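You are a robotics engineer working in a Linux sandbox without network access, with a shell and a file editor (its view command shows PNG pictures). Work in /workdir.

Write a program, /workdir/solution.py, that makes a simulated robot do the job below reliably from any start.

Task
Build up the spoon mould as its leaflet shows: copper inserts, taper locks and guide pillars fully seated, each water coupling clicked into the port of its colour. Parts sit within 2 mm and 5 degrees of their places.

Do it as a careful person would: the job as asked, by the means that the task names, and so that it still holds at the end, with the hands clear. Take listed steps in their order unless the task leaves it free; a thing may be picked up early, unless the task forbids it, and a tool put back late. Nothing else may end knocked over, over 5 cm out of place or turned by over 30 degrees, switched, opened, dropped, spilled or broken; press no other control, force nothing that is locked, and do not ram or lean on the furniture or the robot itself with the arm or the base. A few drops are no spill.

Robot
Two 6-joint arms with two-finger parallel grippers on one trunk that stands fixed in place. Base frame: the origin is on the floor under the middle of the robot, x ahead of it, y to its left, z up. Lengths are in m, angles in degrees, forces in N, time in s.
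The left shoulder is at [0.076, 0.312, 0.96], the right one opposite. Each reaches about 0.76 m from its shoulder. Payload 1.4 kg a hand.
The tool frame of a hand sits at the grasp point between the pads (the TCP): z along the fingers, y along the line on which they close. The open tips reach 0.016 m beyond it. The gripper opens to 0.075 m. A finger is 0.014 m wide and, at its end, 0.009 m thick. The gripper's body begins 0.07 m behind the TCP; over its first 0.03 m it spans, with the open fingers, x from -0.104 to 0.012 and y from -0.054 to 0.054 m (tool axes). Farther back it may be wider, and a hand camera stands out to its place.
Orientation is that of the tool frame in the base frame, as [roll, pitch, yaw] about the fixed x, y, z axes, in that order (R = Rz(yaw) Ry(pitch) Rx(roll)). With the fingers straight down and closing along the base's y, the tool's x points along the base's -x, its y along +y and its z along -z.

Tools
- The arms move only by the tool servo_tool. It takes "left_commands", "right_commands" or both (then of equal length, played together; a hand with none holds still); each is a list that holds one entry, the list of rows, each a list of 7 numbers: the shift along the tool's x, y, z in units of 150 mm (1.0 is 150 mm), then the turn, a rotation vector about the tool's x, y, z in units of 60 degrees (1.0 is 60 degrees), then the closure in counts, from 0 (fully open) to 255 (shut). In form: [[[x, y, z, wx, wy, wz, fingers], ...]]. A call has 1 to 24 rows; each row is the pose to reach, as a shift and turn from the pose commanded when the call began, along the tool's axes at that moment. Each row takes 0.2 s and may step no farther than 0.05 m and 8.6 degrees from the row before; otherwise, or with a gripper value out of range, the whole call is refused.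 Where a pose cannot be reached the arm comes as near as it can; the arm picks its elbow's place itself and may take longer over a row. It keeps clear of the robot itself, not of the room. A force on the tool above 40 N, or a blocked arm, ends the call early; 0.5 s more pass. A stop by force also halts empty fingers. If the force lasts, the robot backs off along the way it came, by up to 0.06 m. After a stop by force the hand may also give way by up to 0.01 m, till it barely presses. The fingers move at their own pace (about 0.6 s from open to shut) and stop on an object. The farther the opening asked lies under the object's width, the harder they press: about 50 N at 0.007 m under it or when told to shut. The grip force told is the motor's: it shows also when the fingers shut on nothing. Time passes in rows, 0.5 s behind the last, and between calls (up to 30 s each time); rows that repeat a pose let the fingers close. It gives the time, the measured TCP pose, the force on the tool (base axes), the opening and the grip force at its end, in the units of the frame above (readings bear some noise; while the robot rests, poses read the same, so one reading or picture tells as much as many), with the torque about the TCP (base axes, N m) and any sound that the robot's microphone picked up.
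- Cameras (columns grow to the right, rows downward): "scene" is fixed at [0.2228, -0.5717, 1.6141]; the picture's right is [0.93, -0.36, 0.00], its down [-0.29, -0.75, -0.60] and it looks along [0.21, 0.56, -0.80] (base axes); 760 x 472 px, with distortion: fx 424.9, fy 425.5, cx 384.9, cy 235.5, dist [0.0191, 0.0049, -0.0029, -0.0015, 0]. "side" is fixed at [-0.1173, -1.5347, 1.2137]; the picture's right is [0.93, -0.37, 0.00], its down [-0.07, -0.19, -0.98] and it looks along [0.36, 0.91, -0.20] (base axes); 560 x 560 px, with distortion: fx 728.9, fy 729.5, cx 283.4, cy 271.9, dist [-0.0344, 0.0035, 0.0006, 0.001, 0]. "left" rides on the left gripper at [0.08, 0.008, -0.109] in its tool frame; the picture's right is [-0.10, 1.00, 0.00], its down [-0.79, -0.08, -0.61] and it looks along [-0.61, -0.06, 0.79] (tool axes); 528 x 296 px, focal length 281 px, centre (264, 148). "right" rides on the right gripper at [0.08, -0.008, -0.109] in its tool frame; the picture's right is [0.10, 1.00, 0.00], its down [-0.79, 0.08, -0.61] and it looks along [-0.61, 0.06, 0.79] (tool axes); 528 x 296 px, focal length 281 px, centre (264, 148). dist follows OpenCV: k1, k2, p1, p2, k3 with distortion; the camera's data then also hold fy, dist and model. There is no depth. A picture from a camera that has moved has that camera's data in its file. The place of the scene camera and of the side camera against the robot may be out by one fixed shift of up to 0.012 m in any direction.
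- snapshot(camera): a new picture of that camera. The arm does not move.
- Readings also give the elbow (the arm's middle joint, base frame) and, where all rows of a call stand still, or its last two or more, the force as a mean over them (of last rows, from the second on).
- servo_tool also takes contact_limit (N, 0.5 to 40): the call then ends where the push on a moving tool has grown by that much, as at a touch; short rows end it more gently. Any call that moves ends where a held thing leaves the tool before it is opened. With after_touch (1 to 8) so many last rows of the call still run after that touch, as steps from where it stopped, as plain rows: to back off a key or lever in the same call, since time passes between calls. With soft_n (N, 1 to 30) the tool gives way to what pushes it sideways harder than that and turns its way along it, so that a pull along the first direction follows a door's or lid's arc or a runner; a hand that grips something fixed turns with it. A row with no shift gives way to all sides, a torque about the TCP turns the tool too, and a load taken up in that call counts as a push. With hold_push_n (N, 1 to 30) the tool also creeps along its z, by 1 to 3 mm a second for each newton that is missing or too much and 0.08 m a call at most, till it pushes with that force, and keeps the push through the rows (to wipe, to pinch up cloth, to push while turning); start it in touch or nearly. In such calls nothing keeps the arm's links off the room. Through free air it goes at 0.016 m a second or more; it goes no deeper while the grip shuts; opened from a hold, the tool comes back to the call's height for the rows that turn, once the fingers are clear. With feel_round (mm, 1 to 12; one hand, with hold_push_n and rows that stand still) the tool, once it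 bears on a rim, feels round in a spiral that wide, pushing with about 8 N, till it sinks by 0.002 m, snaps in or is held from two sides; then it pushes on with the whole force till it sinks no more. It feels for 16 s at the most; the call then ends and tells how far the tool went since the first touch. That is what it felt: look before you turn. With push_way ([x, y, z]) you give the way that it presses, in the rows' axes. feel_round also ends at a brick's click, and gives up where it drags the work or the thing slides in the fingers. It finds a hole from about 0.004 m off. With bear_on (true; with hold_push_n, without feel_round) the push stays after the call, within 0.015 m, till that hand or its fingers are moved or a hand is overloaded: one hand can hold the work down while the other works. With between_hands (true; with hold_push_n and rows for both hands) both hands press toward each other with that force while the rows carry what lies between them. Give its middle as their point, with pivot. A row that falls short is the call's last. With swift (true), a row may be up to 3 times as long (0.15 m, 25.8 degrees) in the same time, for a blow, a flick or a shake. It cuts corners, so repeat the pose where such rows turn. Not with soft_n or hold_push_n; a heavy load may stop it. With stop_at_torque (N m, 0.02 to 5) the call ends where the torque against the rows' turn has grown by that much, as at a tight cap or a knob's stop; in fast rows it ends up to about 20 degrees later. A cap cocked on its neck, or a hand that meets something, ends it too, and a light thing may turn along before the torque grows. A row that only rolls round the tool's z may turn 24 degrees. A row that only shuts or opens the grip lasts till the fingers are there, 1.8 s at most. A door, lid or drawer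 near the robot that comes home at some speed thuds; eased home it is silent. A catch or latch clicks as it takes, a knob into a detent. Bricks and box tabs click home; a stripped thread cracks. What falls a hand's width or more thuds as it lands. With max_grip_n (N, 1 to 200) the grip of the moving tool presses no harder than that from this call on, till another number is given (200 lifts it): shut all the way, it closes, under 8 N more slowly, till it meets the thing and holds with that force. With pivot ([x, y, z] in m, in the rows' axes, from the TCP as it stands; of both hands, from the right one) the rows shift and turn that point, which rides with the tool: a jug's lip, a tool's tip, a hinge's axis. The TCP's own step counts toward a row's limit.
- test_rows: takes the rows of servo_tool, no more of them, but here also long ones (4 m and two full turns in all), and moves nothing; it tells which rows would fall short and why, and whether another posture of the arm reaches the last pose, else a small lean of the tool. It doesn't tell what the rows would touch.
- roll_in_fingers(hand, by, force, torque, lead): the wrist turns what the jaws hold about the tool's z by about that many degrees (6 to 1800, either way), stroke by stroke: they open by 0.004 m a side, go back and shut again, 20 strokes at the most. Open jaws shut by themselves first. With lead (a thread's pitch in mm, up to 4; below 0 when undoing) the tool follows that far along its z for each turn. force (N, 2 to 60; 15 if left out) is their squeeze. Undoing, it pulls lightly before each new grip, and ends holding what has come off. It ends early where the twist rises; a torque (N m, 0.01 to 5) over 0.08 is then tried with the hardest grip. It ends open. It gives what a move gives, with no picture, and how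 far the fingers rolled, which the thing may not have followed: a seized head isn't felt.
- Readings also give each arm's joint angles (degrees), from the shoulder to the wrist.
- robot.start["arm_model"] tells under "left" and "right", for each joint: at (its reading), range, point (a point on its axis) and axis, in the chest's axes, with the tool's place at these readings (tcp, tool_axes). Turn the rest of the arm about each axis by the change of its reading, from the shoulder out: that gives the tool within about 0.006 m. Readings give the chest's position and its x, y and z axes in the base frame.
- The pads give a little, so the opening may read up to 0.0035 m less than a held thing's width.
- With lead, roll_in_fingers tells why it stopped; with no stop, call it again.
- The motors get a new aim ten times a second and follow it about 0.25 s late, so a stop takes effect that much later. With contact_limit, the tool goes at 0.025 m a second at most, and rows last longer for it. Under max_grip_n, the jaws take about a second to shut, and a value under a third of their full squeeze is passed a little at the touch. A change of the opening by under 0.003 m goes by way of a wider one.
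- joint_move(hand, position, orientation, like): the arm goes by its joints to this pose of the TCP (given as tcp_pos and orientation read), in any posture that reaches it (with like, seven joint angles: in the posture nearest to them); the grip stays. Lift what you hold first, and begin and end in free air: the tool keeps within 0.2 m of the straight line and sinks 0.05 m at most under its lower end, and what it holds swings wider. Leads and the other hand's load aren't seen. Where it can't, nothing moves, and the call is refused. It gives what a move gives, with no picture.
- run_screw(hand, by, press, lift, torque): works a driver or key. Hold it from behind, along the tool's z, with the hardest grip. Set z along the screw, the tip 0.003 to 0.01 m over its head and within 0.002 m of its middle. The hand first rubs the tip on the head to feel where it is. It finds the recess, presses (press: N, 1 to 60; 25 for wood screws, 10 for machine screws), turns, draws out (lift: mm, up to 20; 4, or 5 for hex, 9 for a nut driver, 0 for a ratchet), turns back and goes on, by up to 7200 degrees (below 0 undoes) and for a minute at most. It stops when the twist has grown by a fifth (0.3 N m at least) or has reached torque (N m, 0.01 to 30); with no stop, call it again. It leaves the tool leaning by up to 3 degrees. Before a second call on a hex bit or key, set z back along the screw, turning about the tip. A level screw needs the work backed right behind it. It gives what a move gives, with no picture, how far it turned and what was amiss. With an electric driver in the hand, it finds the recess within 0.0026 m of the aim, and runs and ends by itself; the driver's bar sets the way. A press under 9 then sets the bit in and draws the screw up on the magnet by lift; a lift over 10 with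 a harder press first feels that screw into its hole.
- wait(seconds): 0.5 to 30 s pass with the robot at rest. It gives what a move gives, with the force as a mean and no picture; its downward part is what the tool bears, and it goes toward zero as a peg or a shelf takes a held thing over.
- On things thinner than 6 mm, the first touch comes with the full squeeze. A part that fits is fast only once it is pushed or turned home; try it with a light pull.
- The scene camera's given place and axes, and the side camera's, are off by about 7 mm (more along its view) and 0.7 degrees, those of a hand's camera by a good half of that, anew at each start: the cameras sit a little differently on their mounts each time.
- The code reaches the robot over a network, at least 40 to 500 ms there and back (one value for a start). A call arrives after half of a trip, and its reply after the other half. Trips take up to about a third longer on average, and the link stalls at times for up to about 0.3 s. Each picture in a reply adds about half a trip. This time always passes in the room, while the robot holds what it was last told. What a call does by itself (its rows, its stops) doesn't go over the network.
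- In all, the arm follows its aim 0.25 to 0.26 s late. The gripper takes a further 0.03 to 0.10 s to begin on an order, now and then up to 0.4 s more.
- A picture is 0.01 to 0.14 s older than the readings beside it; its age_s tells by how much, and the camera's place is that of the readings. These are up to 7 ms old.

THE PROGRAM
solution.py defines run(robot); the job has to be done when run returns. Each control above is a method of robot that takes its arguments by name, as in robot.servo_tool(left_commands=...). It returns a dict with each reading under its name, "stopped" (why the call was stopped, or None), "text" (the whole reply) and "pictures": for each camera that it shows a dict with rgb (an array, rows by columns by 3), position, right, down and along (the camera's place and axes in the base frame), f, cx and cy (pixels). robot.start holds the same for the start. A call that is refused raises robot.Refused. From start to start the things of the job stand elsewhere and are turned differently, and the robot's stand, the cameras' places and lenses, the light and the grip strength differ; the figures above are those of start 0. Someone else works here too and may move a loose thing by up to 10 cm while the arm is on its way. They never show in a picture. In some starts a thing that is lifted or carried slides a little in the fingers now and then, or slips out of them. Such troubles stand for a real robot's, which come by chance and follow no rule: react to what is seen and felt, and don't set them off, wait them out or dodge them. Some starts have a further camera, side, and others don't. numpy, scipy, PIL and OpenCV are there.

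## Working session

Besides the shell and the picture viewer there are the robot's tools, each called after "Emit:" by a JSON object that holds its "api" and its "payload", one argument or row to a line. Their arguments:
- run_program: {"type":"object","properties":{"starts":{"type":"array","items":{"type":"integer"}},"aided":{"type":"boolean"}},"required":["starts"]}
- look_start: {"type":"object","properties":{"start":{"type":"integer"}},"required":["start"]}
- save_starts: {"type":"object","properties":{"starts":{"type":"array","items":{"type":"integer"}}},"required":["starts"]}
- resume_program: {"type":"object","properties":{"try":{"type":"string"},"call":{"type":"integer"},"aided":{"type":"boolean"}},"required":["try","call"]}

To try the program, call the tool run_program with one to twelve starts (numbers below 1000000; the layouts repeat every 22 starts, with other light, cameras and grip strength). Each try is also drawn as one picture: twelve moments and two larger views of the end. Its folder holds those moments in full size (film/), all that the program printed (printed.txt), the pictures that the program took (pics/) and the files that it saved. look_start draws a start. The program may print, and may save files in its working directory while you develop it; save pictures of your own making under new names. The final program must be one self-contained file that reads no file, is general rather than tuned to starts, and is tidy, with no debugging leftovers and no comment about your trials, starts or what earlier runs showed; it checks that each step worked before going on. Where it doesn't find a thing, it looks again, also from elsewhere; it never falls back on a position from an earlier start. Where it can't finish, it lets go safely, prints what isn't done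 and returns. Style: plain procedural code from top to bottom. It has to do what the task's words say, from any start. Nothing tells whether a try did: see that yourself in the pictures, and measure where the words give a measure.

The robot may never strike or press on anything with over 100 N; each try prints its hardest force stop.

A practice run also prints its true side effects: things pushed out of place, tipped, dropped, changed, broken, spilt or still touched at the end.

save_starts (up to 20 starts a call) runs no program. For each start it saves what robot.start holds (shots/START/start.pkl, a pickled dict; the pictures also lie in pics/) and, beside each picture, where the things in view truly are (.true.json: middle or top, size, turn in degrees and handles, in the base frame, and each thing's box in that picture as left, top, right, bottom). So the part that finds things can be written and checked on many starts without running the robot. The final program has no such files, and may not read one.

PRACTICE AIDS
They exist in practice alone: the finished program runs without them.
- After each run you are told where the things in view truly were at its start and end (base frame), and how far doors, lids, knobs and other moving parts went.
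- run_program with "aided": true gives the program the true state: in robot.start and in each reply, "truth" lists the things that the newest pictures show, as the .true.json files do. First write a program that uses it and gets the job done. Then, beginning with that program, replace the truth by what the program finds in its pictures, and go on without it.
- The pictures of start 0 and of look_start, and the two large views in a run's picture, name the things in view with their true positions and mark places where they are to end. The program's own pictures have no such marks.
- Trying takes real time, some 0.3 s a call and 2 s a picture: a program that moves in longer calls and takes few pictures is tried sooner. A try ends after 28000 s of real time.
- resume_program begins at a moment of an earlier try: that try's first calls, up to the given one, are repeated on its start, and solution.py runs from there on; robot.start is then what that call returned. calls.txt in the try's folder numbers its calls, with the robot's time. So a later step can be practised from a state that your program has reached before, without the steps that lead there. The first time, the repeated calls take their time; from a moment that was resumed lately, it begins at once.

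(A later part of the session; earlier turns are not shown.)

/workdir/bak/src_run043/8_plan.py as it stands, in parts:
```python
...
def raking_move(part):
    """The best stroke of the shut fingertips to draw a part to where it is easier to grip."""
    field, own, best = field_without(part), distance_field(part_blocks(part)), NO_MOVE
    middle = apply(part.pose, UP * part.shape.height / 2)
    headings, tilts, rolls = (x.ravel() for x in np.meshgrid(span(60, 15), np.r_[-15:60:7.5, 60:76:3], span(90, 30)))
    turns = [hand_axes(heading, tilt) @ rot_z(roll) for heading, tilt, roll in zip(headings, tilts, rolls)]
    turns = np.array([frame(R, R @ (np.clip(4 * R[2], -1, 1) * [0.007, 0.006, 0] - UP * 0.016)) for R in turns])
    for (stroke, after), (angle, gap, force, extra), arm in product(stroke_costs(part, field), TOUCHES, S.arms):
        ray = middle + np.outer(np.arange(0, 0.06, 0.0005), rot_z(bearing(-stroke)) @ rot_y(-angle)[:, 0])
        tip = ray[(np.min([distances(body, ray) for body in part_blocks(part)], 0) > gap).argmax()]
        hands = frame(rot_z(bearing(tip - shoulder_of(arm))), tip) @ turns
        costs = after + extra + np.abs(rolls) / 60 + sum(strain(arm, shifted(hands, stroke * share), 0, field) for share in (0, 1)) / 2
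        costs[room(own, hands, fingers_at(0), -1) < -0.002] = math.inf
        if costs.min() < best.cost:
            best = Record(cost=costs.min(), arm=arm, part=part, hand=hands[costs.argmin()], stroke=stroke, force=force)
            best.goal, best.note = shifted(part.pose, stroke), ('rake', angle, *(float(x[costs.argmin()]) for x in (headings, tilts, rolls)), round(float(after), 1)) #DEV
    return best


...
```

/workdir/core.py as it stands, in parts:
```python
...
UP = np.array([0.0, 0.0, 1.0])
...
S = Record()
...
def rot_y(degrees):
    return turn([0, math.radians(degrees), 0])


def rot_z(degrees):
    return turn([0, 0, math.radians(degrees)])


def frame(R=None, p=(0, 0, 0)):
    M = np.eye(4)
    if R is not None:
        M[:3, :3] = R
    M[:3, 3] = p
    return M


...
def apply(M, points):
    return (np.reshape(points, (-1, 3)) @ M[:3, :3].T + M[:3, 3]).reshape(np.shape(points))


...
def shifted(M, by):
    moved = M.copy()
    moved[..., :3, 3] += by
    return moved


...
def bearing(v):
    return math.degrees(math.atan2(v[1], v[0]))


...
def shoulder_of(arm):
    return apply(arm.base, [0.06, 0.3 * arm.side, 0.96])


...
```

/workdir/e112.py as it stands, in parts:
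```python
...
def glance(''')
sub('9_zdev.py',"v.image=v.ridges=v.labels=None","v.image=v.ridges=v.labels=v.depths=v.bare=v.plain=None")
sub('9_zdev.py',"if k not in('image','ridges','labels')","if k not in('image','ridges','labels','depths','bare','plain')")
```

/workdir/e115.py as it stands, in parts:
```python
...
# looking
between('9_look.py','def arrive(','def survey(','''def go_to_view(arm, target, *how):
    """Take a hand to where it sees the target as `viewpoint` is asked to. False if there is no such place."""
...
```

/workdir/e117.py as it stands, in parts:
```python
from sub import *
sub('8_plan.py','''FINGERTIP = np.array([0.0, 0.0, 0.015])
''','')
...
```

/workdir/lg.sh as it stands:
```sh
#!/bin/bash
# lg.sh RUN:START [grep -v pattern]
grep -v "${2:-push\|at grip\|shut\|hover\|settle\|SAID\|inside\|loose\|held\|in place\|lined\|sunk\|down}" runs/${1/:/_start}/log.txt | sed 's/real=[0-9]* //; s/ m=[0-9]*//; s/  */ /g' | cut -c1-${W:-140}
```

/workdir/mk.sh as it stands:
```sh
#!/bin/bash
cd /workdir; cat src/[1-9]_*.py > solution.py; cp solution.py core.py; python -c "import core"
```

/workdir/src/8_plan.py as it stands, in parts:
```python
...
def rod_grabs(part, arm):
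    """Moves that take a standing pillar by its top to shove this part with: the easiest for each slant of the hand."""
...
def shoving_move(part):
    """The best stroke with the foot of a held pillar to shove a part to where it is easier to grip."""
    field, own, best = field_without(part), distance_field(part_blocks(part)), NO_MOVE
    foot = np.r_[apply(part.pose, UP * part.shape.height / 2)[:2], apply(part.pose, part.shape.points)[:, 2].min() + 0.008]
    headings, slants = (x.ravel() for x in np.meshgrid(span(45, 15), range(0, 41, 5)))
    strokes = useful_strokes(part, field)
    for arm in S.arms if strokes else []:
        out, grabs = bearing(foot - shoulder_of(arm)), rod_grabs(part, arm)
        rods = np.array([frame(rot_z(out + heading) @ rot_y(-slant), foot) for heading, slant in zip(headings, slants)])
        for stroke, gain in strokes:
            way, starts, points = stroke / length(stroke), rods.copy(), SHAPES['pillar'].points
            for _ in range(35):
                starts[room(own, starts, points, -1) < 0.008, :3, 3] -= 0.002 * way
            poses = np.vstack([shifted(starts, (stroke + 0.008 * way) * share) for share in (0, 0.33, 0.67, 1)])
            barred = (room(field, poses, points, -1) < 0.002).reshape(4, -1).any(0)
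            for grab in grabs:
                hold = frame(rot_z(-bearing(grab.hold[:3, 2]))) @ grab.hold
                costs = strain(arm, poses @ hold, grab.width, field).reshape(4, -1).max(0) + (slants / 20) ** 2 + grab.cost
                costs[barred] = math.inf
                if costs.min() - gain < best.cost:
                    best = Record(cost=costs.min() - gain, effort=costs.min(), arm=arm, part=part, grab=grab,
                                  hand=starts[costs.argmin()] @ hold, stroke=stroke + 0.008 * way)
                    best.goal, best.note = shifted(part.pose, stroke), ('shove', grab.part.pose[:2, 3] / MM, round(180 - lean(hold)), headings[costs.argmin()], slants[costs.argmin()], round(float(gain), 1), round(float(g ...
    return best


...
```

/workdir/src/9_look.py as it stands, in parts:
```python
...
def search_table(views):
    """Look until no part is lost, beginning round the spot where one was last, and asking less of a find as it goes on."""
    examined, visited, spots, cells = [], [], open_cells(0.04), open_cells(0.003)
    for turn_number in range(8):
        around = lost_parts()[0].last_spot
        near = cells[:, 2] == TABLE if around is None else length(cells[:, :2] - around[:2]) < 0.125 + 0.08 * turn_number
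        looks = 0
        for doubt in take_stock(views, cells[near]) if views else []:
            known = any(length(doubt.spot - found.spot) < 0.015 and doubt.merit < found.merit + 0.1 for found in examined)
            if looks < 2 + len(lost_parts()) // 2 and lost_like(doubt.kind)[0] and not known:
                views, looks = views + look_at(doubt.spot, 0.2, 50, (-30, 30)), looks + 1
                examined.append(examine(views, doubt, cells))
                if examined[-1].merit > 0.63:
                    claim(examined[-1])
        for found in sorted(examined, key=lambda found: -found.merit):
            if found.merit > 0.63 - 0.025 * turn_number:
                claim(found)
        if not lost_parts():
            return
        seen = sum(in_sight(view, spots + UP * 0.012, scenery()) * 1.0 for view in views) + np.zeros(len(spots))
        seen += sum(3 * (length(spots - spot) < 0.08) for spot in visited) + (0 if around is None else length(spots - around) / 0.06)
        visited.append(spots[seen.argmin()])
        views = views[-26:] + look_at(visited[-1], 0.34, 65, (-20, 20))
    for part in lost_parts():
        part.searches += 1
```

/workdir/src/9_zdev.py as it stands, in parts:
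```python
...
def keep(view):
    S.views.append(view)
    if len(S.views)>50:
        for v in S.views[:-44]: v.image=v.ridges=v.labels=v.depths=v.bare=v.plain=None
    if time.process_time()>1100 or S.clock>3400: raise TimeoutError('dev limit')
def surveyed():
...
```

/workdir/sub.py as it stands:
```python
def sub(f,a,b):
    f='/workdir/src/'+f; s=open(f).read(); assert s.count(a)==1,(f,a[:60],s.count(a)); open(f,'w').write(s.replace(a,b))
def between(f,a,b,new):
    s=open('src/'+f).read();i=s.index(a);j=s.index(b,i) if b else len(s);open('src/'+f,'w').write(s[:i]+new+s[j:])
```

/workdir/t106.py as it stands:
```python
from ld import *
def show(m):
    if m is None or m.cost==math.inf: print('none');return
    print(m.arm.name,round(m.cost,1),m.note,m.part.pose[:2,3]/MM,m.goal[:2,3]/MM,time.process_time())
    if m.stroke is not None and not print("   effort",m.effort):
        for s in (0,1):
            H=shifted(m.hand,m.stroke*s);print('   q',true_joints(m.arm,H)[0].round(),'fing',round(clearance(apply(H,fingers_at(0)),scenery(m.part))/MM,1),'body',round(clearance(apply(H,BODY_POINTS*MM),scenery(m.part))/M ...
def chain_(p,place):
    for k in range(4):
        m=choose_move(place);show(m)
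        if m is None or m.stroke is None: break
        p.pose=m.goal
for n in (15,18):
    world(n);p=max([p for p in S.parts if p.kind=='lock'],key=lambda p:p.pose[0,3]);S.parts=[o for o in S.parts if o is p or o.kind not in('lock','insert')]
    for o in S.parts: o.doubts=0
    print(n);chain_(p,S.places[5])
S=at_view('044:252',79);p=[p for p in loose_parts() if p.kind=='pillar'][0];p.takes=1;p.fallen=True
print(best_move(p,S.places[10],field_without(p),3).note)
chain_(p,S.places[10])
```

```bash
cd /workdir; W=170 ./lg.sh 046:238 "lined\|push\|gap\|sunk\|at grip\|shut\|down\|held 0\|hover"; python - <<'E'
from sub import *
sub('8_plan.py',"""    foot = np.r_[apply(part.pose, UP * part.shape.height / 2)[:2], apply(part.pose, part.shape.points)[:, 2].min() + 0.008]
""","""    middle = apply(part.pose, UP * part.shape.height / 2)
    drop = middle[2] - apply(part.pose, part.shape.points)[:, 2].min() - 0.008
""")
sub('8_plan.py',"""bearing(foot - shoulder_of(arm)), rod_grabs(part, arm)
        rods = np.array([frame(rot_z(out + heading) @ rot_y(-slant), foot) for heading, slant in zip(headings, slants)])
""","""bearing(middle - shoulder_of(arm)), rod_grabs(part, arm)
        rods = np.array([frame(rot_z(out + heading) @ rot_y(-slant), middle) for heading, slant in zip(headings, slants)])
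        rods = shifted(rods, -rods[:, :3, 2] * drop / rods[:, 2:3, 2])
""")
E
./mk.sh; python t106.py
```

```text
MOVE lock [215. 252.] -> [150. 252.] left -18.1 ('shove', array([ -86., -266.]), 50, -15, 20, 20.2, 0.0) [t=110 cpu=16 v=0]
 loose 0.86 0.96 51 0.76 [3.1 1.7 0.6] [False]
 behind [-1.9 1.8 -0.1] [ -4.7 77.2 43.9 -15.1 71.4 -7.7]
 shoved [-69.8 -2.3 0.3] [-73. 0. 0.] [12.7, 0.9, -5.5]
MOVE thick [ -86. -266.] -> [-190. -315.] left 5.0 (1, 'held', [0, 0], 0.0, 4.0) [t=167 cpu=21 v=2]
MOVE thick [-191.1 -314.1] -> [-190. -350.] left 5.0 (1, 'held', [0, 0], 0.0, 4.0) [t=181 cpu=25 v=3]
 loose 0.78 0.79 58 0.77 [-0.2 -0.3 -0.9] [False]
 stock lock fallen=False merit 0.82 views 2 colour 0.80 at [151.6 245.9 -22.3] lean 0 [0.82]
 claim lock merit 0.82 at [151.6 245.9 -22.3] lean 0 [0.82]
MOVE lock [151.6 245.9] -> [-72. -0.] left 1.7 (0, (0, 50.0, 18.5, 0), [0, 0], 0.1, 1.6) [t=216 cpu=28 v=7]
 loose 0.95 0.96 85 0.92 [ 0.5 -0. 1.6] [False]
 SAID 285.3 heard: thud | stopped in row 11 (left hand): the held thing left the tool; the commanded pose is now the measured one
Trying again: the left arm was stopped: stopped in row 11 (left hand): the held thing left the tool; the commanded pose is now the measured one
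 stock lock fallen=False merit 0.72 views 1 colour 0.67 at [149.9 233.2 -22.8] lean 0 [0.72]
 stock lock fallen=True merit 0.71 views 1 colour 0.67 at [152.9 235.2 -26.4] lean 105 [0.71, 0.64]
 examine lock merit 0.98 views 3 colour 0.86 at [149.6 233.2 -21.9] lean 0 [0.69]
 claim lock merit 0.98 at [149.6 233.2 -21.9] lean 0 [0.69]
MOVE lock [149.6 233.2] -> [-72. -0.] left 4.2 (0, (0, 50.0, 18.5, 0), [0, 0], 1.7, 1.6) [t=320 cpu=42 v=12]
 loose 0.93 0.93 82 0.89 [1.7 1. 2.4] [False]
 inside [ 4.1 -0.4 -12.5] True
 in place 0.88 55 rise -0.0 lean 0.2 [0.1 0.3] [True]
RESULT True
END [t=377 cpu=45 v=17]
15
left 1.9 ('shove', array([-104.65,  117.38]), 30, 0, 40, 5.8, 1.0) [148.49 271.53] [148.49 236.53] 17.40492565
   effort 7.737549991669779
   q [ 27.  78.  44. -17.  88.  -0.] fing 30.0 body 10.1 over 0.25
   q [ 31.  74.  54. -22.  92.   1.] fing 30.0 body 12.4 over 0.25
right -6.2 ('shove', array([ 123.04, -149.91]), 30, 0, 30, 13.8, 1.0) [148.49 236.53] [118.18 219.03] 31.35241668
   effort 7.584750494877419
   q [15. 75. 43.  8. 88. -0.] fing 15.3 body 6.4 over 0.74
   q [17. 62. 68. -5. 90.  1.] fing 30.0 body 6.4 over 0.74
right 12.4 (0, (0, 58.75, 33, 2.5), [0, 0], 11.4, 1.0) [118.18 219.03] [-72.   0.] 33.323812761
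18
left -17.8 ('shove', array([ -86., -266.]), 50, -15, 20, 20.4, 0.0) [215. 252.] [150. 252.] 47.201188941
   effort 2.64804034679106
   q [ -4.  79.  40. -13.  72.  -8.] fing 30.0 body 18.6 over 0.91
   q [ -5.  59.  82. -35.  71.  -9.] fing 30.0 body 18.4 over 0.91
left 1.6 (0, (0, 45.0, 18.5, 0), [0, 0], 0.1, 1.5) [150. 252.] [-72.   0.] 47.497094512
(1, (0, 150.0, 9, 0), [48, 0], 55.6, 14.2)
right -18.6 ('shove', array([ 113.3 , -146.74]), 60, -15, 5, 22.0, 1.0) [ 167.63 -272.37] [ 102.63 -272.37] 83.079317435
   effort 3.387497077389077
   q [  7.  76.  41.  -4. 106.   6.] fing 30.0 body 12.9 over 0.89
   q [  8.  57.  81. -24. 107.   6.] fing 30.0 body 12.9 over 0.89
right 14.5 (1, (0, 140.0, 9, 0), [0, 0], 8.4, 5.1) [ 102.63 -272.37] [-199.81 -176.62] 99.472274537
```

```bash
cd /workdir; python - <<'E'
from sub import *
sub('9_look.py',"if found.merit > 0.63 - 0.025 * turn_number:","if found.merit > 0.63 - 0.02 * turn_number:")
sub('9_zdev.py',"time.process_time()>1100 or S.clock>3400","time.process_time()>1500 or S.clock>4000")
E
mv exp.py exp_off.py; ./mk.sh; python chk.py; cp -r src bak/src_run047
```

```text
unused local eye finger_outline
unused local k true_parts
unused local None run
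unused {'true_parts', 'sys', 'restore'}
```

Emit:
{"api": "run_program", "payload": {
  "starts": [257,259,260,261,262,263,279,282]
}}

```text
start 257: the program ran to its end; ended at 1313 s after 655 calls; force stops 0; side effects: none; picture: runs/047_start257/film.png
truly, at the start (base frame, m): cavity insert middle [0.379, 0.028, 0.752], turned -152.0 degrees; cavity insert middle [0.489, 0.119, 0.752], turned -23.0 degrees; cavity insert middle [0.282, -0.105, 0.752], turned -31.0 degrees; cavity insert middle [0.322, -0.032, 0.752], turned 134.0 degrees; guide pillar middle [0.491, -0.282, 0.778], turned 53.0 degrees; guide pillar middle [0.424, -0.352, 0.778], turned 77.0 degrees; guide pillar middle [0.452, -0.002, 0.778], turned -70.0 degrees; thick guide pillar middle [0.403, -0.484, 0.778], turned -2.0 degrees; taper lock middle [0.57, 0.032, 0.757], turned 78.0 degrees; taper lock middle [0.74, -0.072, 0.757], turned -119.0 degrees; blue water coupling middle [0.647, -0.078, 0.763], turned 101.0 degrees; red water coupling middle [0.535, 0.073, 0.763], turned 57.0 degrees; mould leaflet middle [0.622, -0.335, 0.873], turned -135.0 degrees
truly, at the end (base frame, m): cavity insert middle [0.497, -0.148, 0.779], turned 45.0 degrees; cavity insert middle [0.387, -0.17, 0.779], turned -135.0 degrees; cavity insert middle [0.431, -0.214, 0.779], turned -135.0 degrees; cavity insert middle [0.453, -0.104, 0.779], turned 45.0 degrees; guide pillar middle [0.467, -0.04, 0.792], turned 142.0 degrees; guide pillar middle [0.416, -0.278, 0.792], turned -148.0 degrees; guide pillar middle [0.561, -0.133, 0.792], turned 126.0 degrees; thick guide pillar middle [0.323, -0.184, 0.792], turned 133.0 degrees; taper lock middle [0.493, -0.21, 0.786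], turned 62.0 degrees; taper lock middle [0.391, -0.108, 0.786], turned 161.0 degrees; blue water coupling middle [0.529, -0.037, 0.783], turned 24.0 degrees; red water coupling middle [0.563, -0.071, 0.783], turned 59.0 degrees; mould leaflet middle [0.622, -0.335, 0.873], turned -135.0 degrees
the fingers did not ge / the arm was blocked; t
The mould is built up.
END [t=1313 real=2139 cpu=269 m=481 v=101]

start 259: the program ran to its end; ended at 1080 s after 534 calls; force stops 0; side effects: none; picture: runs/047_start259/film.png
truly, at the start (base frame, m): cavity insert middle [0.355, 0.051, 0.752], turned -75.0 degrees; cavity insert middle [0.381, 0.183, 0.752], turned 47.0 degrees; cavity insert middle [0.407, -0.315, 0.752], turned -31.0 degrees; cavity insert middle [0.37, -0.136, 0.752], turned 58.0 degrees; guide pillar middle [0.519, -0.31, 0.778], turned 17.0 degrees; guide pillar middle [0.698, -0.256, 0.778], turned 119.0 degrees; guide pillar middle [0.638, -0.078, 0.778], turned -7.0 degrees; thick guide pillar middle [0.53, -0.18, 0.778], turned 38.0 degrees; taper lock middle [0.368, -0.021, 0.757], turned -125.0 degrees; taper lock middle [0.366, 0.257, 0.757], turned -128.0 degrees; blue water coupling middle [0.563, 0.179, 0.763], turned 141.0 degrees; red water coupling middle [0.644, 0.213, 0.763], turned 87.0 degrees; blue hose plug middle [0.346, -0.438, 0.747], turned 180.0 degrees; yellow hose plug middle [0.386, -0.438, 0.747], turned 180.0 degrees; blue hose plug middle [0.426, -0.438, 0.747], turned 180.0 degrees; yellow hose plug middle [0.466, -0.438, 0.747], turned 180.0 degrees
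truly, at the end (base frame, m): cavity insert middle [0.556, 0.047, 0.779], turned 90.0 degrees; cavity insert middle [0.494, -0.047, 0.779], turned -90.0 degrees; cavity insert middle [0.556, -0.047, 0.779], turned -90.0 degrees; cavity insert middle [0.494, 0.047, 0.779], turned 90.0 degrees; guide pillar middle [0.591, 0.102, 0.792], turned 47.0 degrees; guide pillar middle [0.459, 0.102, 0.792], turned -150.0 degrees; guide pillar middle [0.591, -0.102, 0.792], turned -53.0 degrees; thick guide pillar middle [0.459, -0.102, 0.792], turned 32.0 degrees; taper lock middle [0.597, 0.0, 0.786], turned -65.0 degrees; taper lock middle [0.453, 0.0, 0.786], turned 145.0 degrees; blue water coupling middle [0.501, 0.148, 0.783], turned 141.0 degrees; red water coupling middle [0.549, 0.148, 0.783], turned -7.0 degrees; blue hose plug middle [0.346, -0.438, 0.747], turned 180.0 degrees; yellow hose plug middle [0.386, -0.438, 0.747], turned 180.0 degrees; blue hose plug middle [0.426, -0.438, 0.747], turned 180.0 degrees; yellow hose plug middle [0.466, -0.438, 0.747], turned 180.0 degrees
the held thing left th / the held thing left th
The mould is built up.
END [t=1080 real=1645 cpu=214 m=483 v=91]

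start 260: the program ran to its end; ended at 3396 s after 1386 calls; force stops 0; side effects: none; picture: runs/047_start260/film.png
truly, at the start (base frame, m): cavity insert middle [0.484, 0.281, 0.752], turned -8.0 degrees; cavity insert middle [0.42, -0.006, 0.752], turned -53.0 degrees; cavity insert middle [0.409, -0.155, 0.752], turned -154.0 degrees; cavity insert middle [0.42, -0.085, 0.752], turned 6.0 degrees; guide pillar middle [0.526, -0.296, 0.778], turned -5.0 degrees; guide pillar middle [0.622, -0.138, 0.778], turned 171.0 degrees; guide pillar middle [0.691, 0.007, 0.778], turned -87.0 degrees; thick guide pillar middle [0.489, -0.216, 0.778], turned -76.0 degrees; taper lock middle [0.79, 0.302, 0.757], turned -151.0 degrees; taper lock middle [0.497, 0.344, 0.757], turned 39.0 degrees; blue water coupling middle [0.408, 0.285, 0.763], turned -110.0 degrees; red water coupling middle [0.476, 0.181, 0.763], turned 33.0 degrees; blue hose plug middle [0.396, -0.388, 0.747], turned 180.0 degrees; yellow hose plug middle [0.436, -0.388, 0.747], turned 180.0 degrees; blue hose plug middle [0.476, -0.388, 0.747], turned 180.0 degrees; yellow hose plug middle [0.516, -0.388, 0.747], turned 180.0 degrees
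truly, at the end (base frame, m): cavity insert middle [0.544, 0.097, 0.779], turned 90.0 degrees; cavity insert middle [0.544, 0.003, 0.779], turned -90.0 degrees; cavity insert middle [0.606, 0.003, 0.779], turned -90.0 degrees; cavity insert middle [0.606, 0.097, 0.779], turned 90.0 degrees; guide pillar middle [0.641, 0.152, 0.792], turned -169.0 degrees; guide pillar middle [0.641, -0.052, 0.792], turned 125.0 degrees; guide pillar middle [0.734, 0.345, 0.75], turned -166.0 degrees; thick guide pillar middle [0.509, -0.052, 0.792], turned -68.0 degrees; taper lock middle [0.503, 0.05, 0.786], turned -168.0 degrees; taper lock middle [0.647, 0.05, 0.786], turned 24.0 degrees; blue water coupling middle [0.551, 0.198, 0.784], turned -124.0 degrees; red water coupling middle [0.599, 0.198, 0.783], turned 19.0 degrees; blue hose plug middle [0.396, -0.388, 0.747], turned 180.0 degrees; mould leaflet middle [0.815, 0.049, 0.873], turned -90.0 degrees; yellow hose plug middle [0.436, -0.388, 0.747], turned 180.0 degrees; blue hose plug middle [0.476, -0.388, 0.747], turned 180.0 degrees
the fingers did not ge / the fingers did not ge / the fingers did not ge / the fingers did not ge / the fingers did not ge / the fingers did not ge / a pose is out of the l / the fingers did not ge / the fingers did not ge / the fingers did not ge / the fingers did not ge / the fingers did not ge / 
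dev limit
END [t=3396 real=5101 cpu=1530 m=576 v=176]

start 261: the program ran to its end; ended at 811 s after 425 calls; force stops 0; side effects: none; picture: runs/047_start261/film.png
truly, at the start (base frame, m): cavity insert middle [0.362, 0.141, 0.752], turned -88.0 degrees; cavity insert middle [0.418, 0.288, 0.752], turned 0.0 degrees; cavity insert middle [0.387, -0.265, 0.752], turned 121.0 degrees; cavity insert middle [0.337, -0.101, 0.752], turned 89.0 degrees; guide pillar middle [0.604, -0.242, 0.778], turned 95.0 degrees; guide pillar middle [0.398, -0.141, 0.778], turned -83.0 degrees; guide pillar middle [0.637, 0.024, 0.778], turned 47.0 degrees; thick guide pillar middle [0.629, 0.156, 0.778], turned 98.0 degrees; taper lock middle [0.319, 0.043, 0.757], turned -97.0 degrees; taper lock middle [0.491, 0.263, 0.757], turned 114.0 degrees; blue water coupling middle [0.606, 0.335, 0.763], turned 71.0 degrees; red water coupling middle [0.385, 0.207, 0.763], turned -140.0 degrees; blue hose plug middle [0.346, -0.388, 0.747], turned 180.0 degrees; yellow hose plug middle [0.386, -0.388, 0.747], turned 180.0 degrees; blue hose plug middle [0.426, -0.388, 0.747], turned 180.0 degrees; yellow hose plug middle [0.466, -0.388, 0.747], turned 180.0 degrees
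truly, at the end (base frame, m): cavity insert middle [0.556, 0.097, 0.779], turned 90.0 degrees; cavity insert middle [0.556, 0.003, 0.779], turned -90.0 degrees; cavity insert middle [0.494, 0.003, 0.779], turned -90.0 degrees; cavity insert middle [0.494, 0.097, 0.779], turned 90.0 degrees; guide pillar middle [0.591, -0.052, 0.792], turned 95.0 degrees; guide pillar middle [0.591, 0.152, 0.792], turned -17.0 degrees; guide pillar middle [0.459, 0.152, 0.792], turned -45.0 degrees; thick guide pillar middle [0.459, -0.052, 0.792], turned 8.0 degrees; taper lock middle [0.597, 0.05, 0.786], turned 8.0 degrees; taper lock middle [0.453, 0.05, 0.786], turned 99.0 degrees; blue water coupling middle [0.501, 0.198, 0.783], turned -64.0 degrees; red water coupling middle [0.549, 0.198, 0.783], turned -7.0 degrees; blue hose plug middle [0.346, -0.388, 0.747], turned 180.0 degrees; yellow hose plug middle [0.386, -0.388, 0.747], turned 180.0 degrees; blue hose plug middle [0.426, -0.388, 0.747], turned 180.0 degrees; yellow hose plug middle [0.466, -0.388, 0.747], turned 180.0 degrees

The mould is built up.
END [t=810 real=1247 cpu=129 m=482 v=74]

start 262: the program ran to its end; ended at 941 s after 490 calls; force stops 0; side effects: none; picture: runs/047_start262/film.png
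truly, at the start (base frame, m): cavity insert middle [0.377, 0.267, 0.752], turned -104.0 degrees; cavity insert middle [0.37, 0.046, 0.752], turned 114.0 degrees; cavity insert middle [0.325, -0.179, 0.752], turned 67.0 degrees; cavity insert middle [0.367, -0.053, 0.752], turned -23.0 degrees; guide pillar middle [0.465, -0.093, 0.778], turned -103.0 degrees; guide pillar middle [0.715, -0.066, 0.778], turned 50.0 degrees; guide pillar middle [0.631, -0.074, 0.778], turned 84.0 degrees; thick guide pillar middle [0.444, -0.235, 0.778], turned -154.0 degrees; taper lock middle [0.357, 0.362, 0.757], turned -142.0 degrees; taper lock middle [0.47, 0.369, 0.757], turned 25.0 degrees; blue water coupling middle [0.315, 0.218, 0.763], turned -107.0 degrees; red water coupling middle [0.476, 0.286, 0.763], turned -49.0 degrees; blue hose plug middle [0.346, -0.338, 0.747], turned 180.0 degrees; yellow hose plug middle [0.386, -0.338, 0.747], turned 180.0 degrees; blue hose plug middle [0.426, -0.338, 0.747], turned 180.0 degrees; yellow hose plug middle [0.466, -0.338, 0.747], turned 180.0 degrees
truly, at the end (base frame, m): cavity insert middle [0.556, 0.147, 0.779], turned 89.0 degrees; cavity insert middle [0.494, 0.147, 0.779], turned 90.0 degrees; cavity insert middle [0.494, 0.053, 0.779], turned -90.0 degrees; cavity insert middle [0.556, 0.053, 0.779], turned -90.0 degrees; guide pillar middle [0.591, 0.202, 0.792], turned -73.0 degrees; guide pillar middle [0.459, 0.202, 0.792], turned 66.0 degrees; guide pillar middle [0.591, -0.002, 0.792], turned 69.0 degrees; thick guide pillar middle [0.459, -0.002, 0.792], turned -124.0 degrees; taper lock middle [0.453, 0.1, 0.786], turned 128.0 degrees; taper lock middle [0.597, 0.1, 0.786], turned -5.0 degrees;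 blue water coupling middle [0.501, 0.248, 0.783], turned -61.0 degrees; red water coupling middle [0.549, 0.248, 0.784], turned -50.0 degrees; blue hose plug middle [0.346, -0.338, 0.747], turned 180.0 degrees; yellow hose plug middle [0.386, -0.338, 0.747], turned 180.0 degrees; blue hose plug middle [0.426, -0.338, 0.747], turned 180.0 degrees; yellow hose plug middle [0.466, -0.338, 0.747], turned 180.0 degrees

The mould is built up.
END [t=941 real=1402 cpu=140 m=481 v=78]

start 263: the program ran to its end; ended at 761 s after 432 calls; force stops 0; side effects: none; picture: runs/047_start263/film.png
truly, at the start (base frame, m): cavity insert middle [0.423, 0.156, 0.752], turned -136.0 degrees; cavity insert middle [0.377, 0.041, 0.752], turned -146.0 degrees; cavity insert middle [0.418, -0.046, 0.752], turned -70.0 degrees; cavity insert middle [0.441, -0.196, 0.752], turned 53.0 degrees; guide pillar middle [0.687, -0.164, 0.778], turned 163.0 degrees; guide pillar middle [0.691, -0.227, 0.778], turned 27.0 degrees; guide pillar middle [0.552, -0.262, 0.778], turned -149.0 degrees; thick guide pillar middle [0.439, -0.308, 0.778], turned 96.0 degrees; taper lock middle [0.446, 0.041, 0.757], turned 165.0 degrees; taper lock middle [0.405, 0.231, 0.757], turned -156.0 degrees; blue water coupling middle [0.595, 0.271, 0.763], turned -138.0 degrees; red water coupling middle [0.518, 0.201, 0.763], turned -71.0 degrees; blue hose plug middle [0.396, -0.438, 0.747], turned 180.0 degrees; yellow hose plug middle [0.436, -0.438, 0.747], turned 180.0 degrees; blue hose plug middle [0.476, -0.438, 0.747], turned 180.0 degrees; yellow hose plug middle [0.516, -0.438, 0.747], turned 180.0 degrees
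truly, at the end (base frame, m): cavity insert middle [0.544, 0.047, 0.779], turned 90.0 degrees; cavity insert middle [0.544, -0.047, 0.779], turned -90.0 degrees; cavity insert middle [0.606, -0.047, 0.779], turned -90.0 degrees; cavity insert middle [0.606, 0.047, 0.779], turned 90.0 degrees; guide pillar middle [0.641, 0.102, 0.792], turned -136.0 degrees; guide pillar middle [0.509, 0.102, 0.792], turned 27.0 degrees; guide pillar middle [0.641, -0.102, 0.792], turned 166.0 degrees; thick guide pillar middle [0.509, -0.102, 0.792], turned 66.0 degrees; taper lock middle [0.503, 0.0, 0.786], turned 150.0 degrees; taper lock middle [0.647, 0.0, 0.786], turned 173.0 degrees; blue water coupling middle [0.551, 0.148, 0.783], turned -154.0 degrees; red water coupling middle [0.599, 0.148, 0.783], turned -131.0 degrees; blue hose plug middle [0.396, -0.438, 0.747], turned 180.0 degrees; yellow hose plug middle [0.436, -0.438, 0.747], turned 180.0 degrees; blue hose plug middle [0.476, -0.438, 0.747], turned 180.0 degrees; yellow hose plug middle [0.516, -0.438, 0.747], turned 180.0 degrees

The mould is built up.
END [t=761 real=1193 cpu=130 m=482 v=74]

start 279: the program ran to its end; ended at 1125 s after 563 calls; force stops 0; side effects: none; picture: runs/047_start279/film.png
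truly, at the start (base frame, m): cavity insert middle [0.379, 0.028, 0.752], turned -152.0 degrees; cavity insert middle [0.489, 0.118, 0.752], turned -23.0 degrees; cavity insert middle [0.282, -0.105, 0.752], turned -31.0 degrees; cavity insert middle [0.322, -0.032, 0.752], turned 134.0 degrees; guide pillar middle [0.491, -0.282, 0.778], turned 53.0 degrees; guide pillar middle [0.424, -0.352, 0.778], turned 77.0 degrees; guide pillar middle [0.452, -0.002, 0.778], turned -70.0 degrees; thick guide pillar middle [0.403, -0.484, 0.778], turned -2.0 degrees; taper lock middle [0.57, 0.031, 0.757], turned 78.0 degrees; taper lock middle [0.74, -0.073, 0.757], turned -119.0 degrees; blue water coupling middle [0.647, -0.078, 0.763], turned 101.0 degrees; red water coupling middle [0.535, 0.073, 0.763], turned 57.0 degrees; mould leaflet middle [0.622, -0.336, 0.873], turned -135.0 degrees
truly, at the end (base frame, m): cavity insert middle [0.43, -0.214, 0.779], turned -135.0 degrees; cavity insert middle [0.386, -0.171, 0.779], turned -135.0 degrees; cavity insert middle [0.453, -0.104, 0.779], turned 45.0 degrees; cavity insert middle [0.497, -0.148, 0.779], turned 44.0 degrees; guide pillar middle [0.416, -0.278, 0.792], turned -54.0 degrees; guide pillar middle [0.561, -0.133, 0.792], turned 61.0 degrees; guide pillar middle [0.468, -0.041, 0.792], turned 167.0 degrees; thick guide pillar middle [0.323, -0.185, 0.792], turned 132.0 degrees; taper lock middle [0.493, -0.21, 0.786], turned 63.0 degrees; taper lock middle [0.391, -0.108, 0.786], turned -173.0 degrees; blue water coupling middle [0.529, -0.037, 0.783], turned 39.0 degrees; red water coupling middle [0.563, -0.071, 0.783], turned 59.0 degrees; mould leaflet middle [0.622, -0.336, 0.873], turned -135.0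 degrees
the held thing left th
The mould is built up.
END [t=1125 real=1900 cpu=275 m=481 v=100]

start 282: the program ran to its end; ended at 807 s after 442 calls; force stops 0; side effects: none; picture: runs/047_start282/film.png
truly, at the start (base frame, m): cavity insert middle [0.484, 0.281, 0.752], turned -8.0 degrees; cavity insert middle [0.42, -0.006, 0.752], turned -53.0 degrees; cavity insert middle [0.409, -0.155, 0.752], turned -154.0 degrees; cavity insert middle [0.42, -0.085, 0.752], turned 6.0 degrees; guide pillar middle [0.526, -0.296, 0.778], turned -5.0 degrees; guide pillar middle [0.622, -0.138, 0.778], turned 171.0 degrees; guide pillar middle [0.691, 0.007, 0.778], turned -87.0 degrees; thick guide pillar middle [0.489, -0.216, 0.778], turned -76.0 degrees; taper lock middle [0.79, 0.302, 0.757], turned -151.0 degrees; taper lock middle [0.497, 0.344, 0.757], turned 39.0 degrees; blue water coupling middle [0.408, 0.285, 0.763], turned -110.0 degrees; red water coupling middle [0.476, 0.181, 0.763], turned 33.0 degrees; blue hose plug middle [0.396, -0.388, 0.747], turned 180.0 degrees; yellow hose plug middle [0.436, -0.388, 0.747], turned 180.0 degrees; blue hose plug middle [0.476, -0.388, 0.747], turned 180.0 degrees; yellow hose plug middle [0.516, -0.388, 0.747], turned 180.0 degrees
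truly, at the end (base frame, m): cavity insert middle [0.544, 0.097, 0.779], turned 90.0 degrees; cavity insert middle [0.544, 0.003, 0.779], turned -90.0 degrees; cavity insert middle [0.606, 0.003, 0.779], turned -90.0 degrees; cavity insert middle [0.606, 0.097, 0.779], turned 90.0 degrees; guide pillar middle [0.641, -0.052, 0.792], turned -20.0 degrees; guide pillar middle [0.509, 0.152, 0.792], turned 170.0 degrees; guide pillar middle [0.641, 0.152, 0.792], turned -117.0 degrees; thick guide pillar middle [0.509, -0.052, 0.792], turned -31.0 degrees; taper lock middle [0.503, 0.05, 0.786], turned -168.0 degrees; taper lock middle [0.647, 0.05, 0.786], turned -36.0 degrees; blue water coupling middle [0.551, 0.198, 0.784], turned -64.0 degrees; red water coupling middle [0.599, 0.198, 0.783], turned 4.0 degrees; blue hose plug middle [0.396, -0.388, 0.747], turned 180.0 degrees; yellow hose plug middle [0.436, -0.388, 0.747], turned 180.0 degrees; blue hose plug middle [0.476, -0.388, 0.747], turned 180.0 degrees; yellow hose plug middle [0.516, -0.388, 0.747], turned 180.0 degrees

The mould is built up.
END [t=807 real=1260 cpu=138 m=482 v=71]
```

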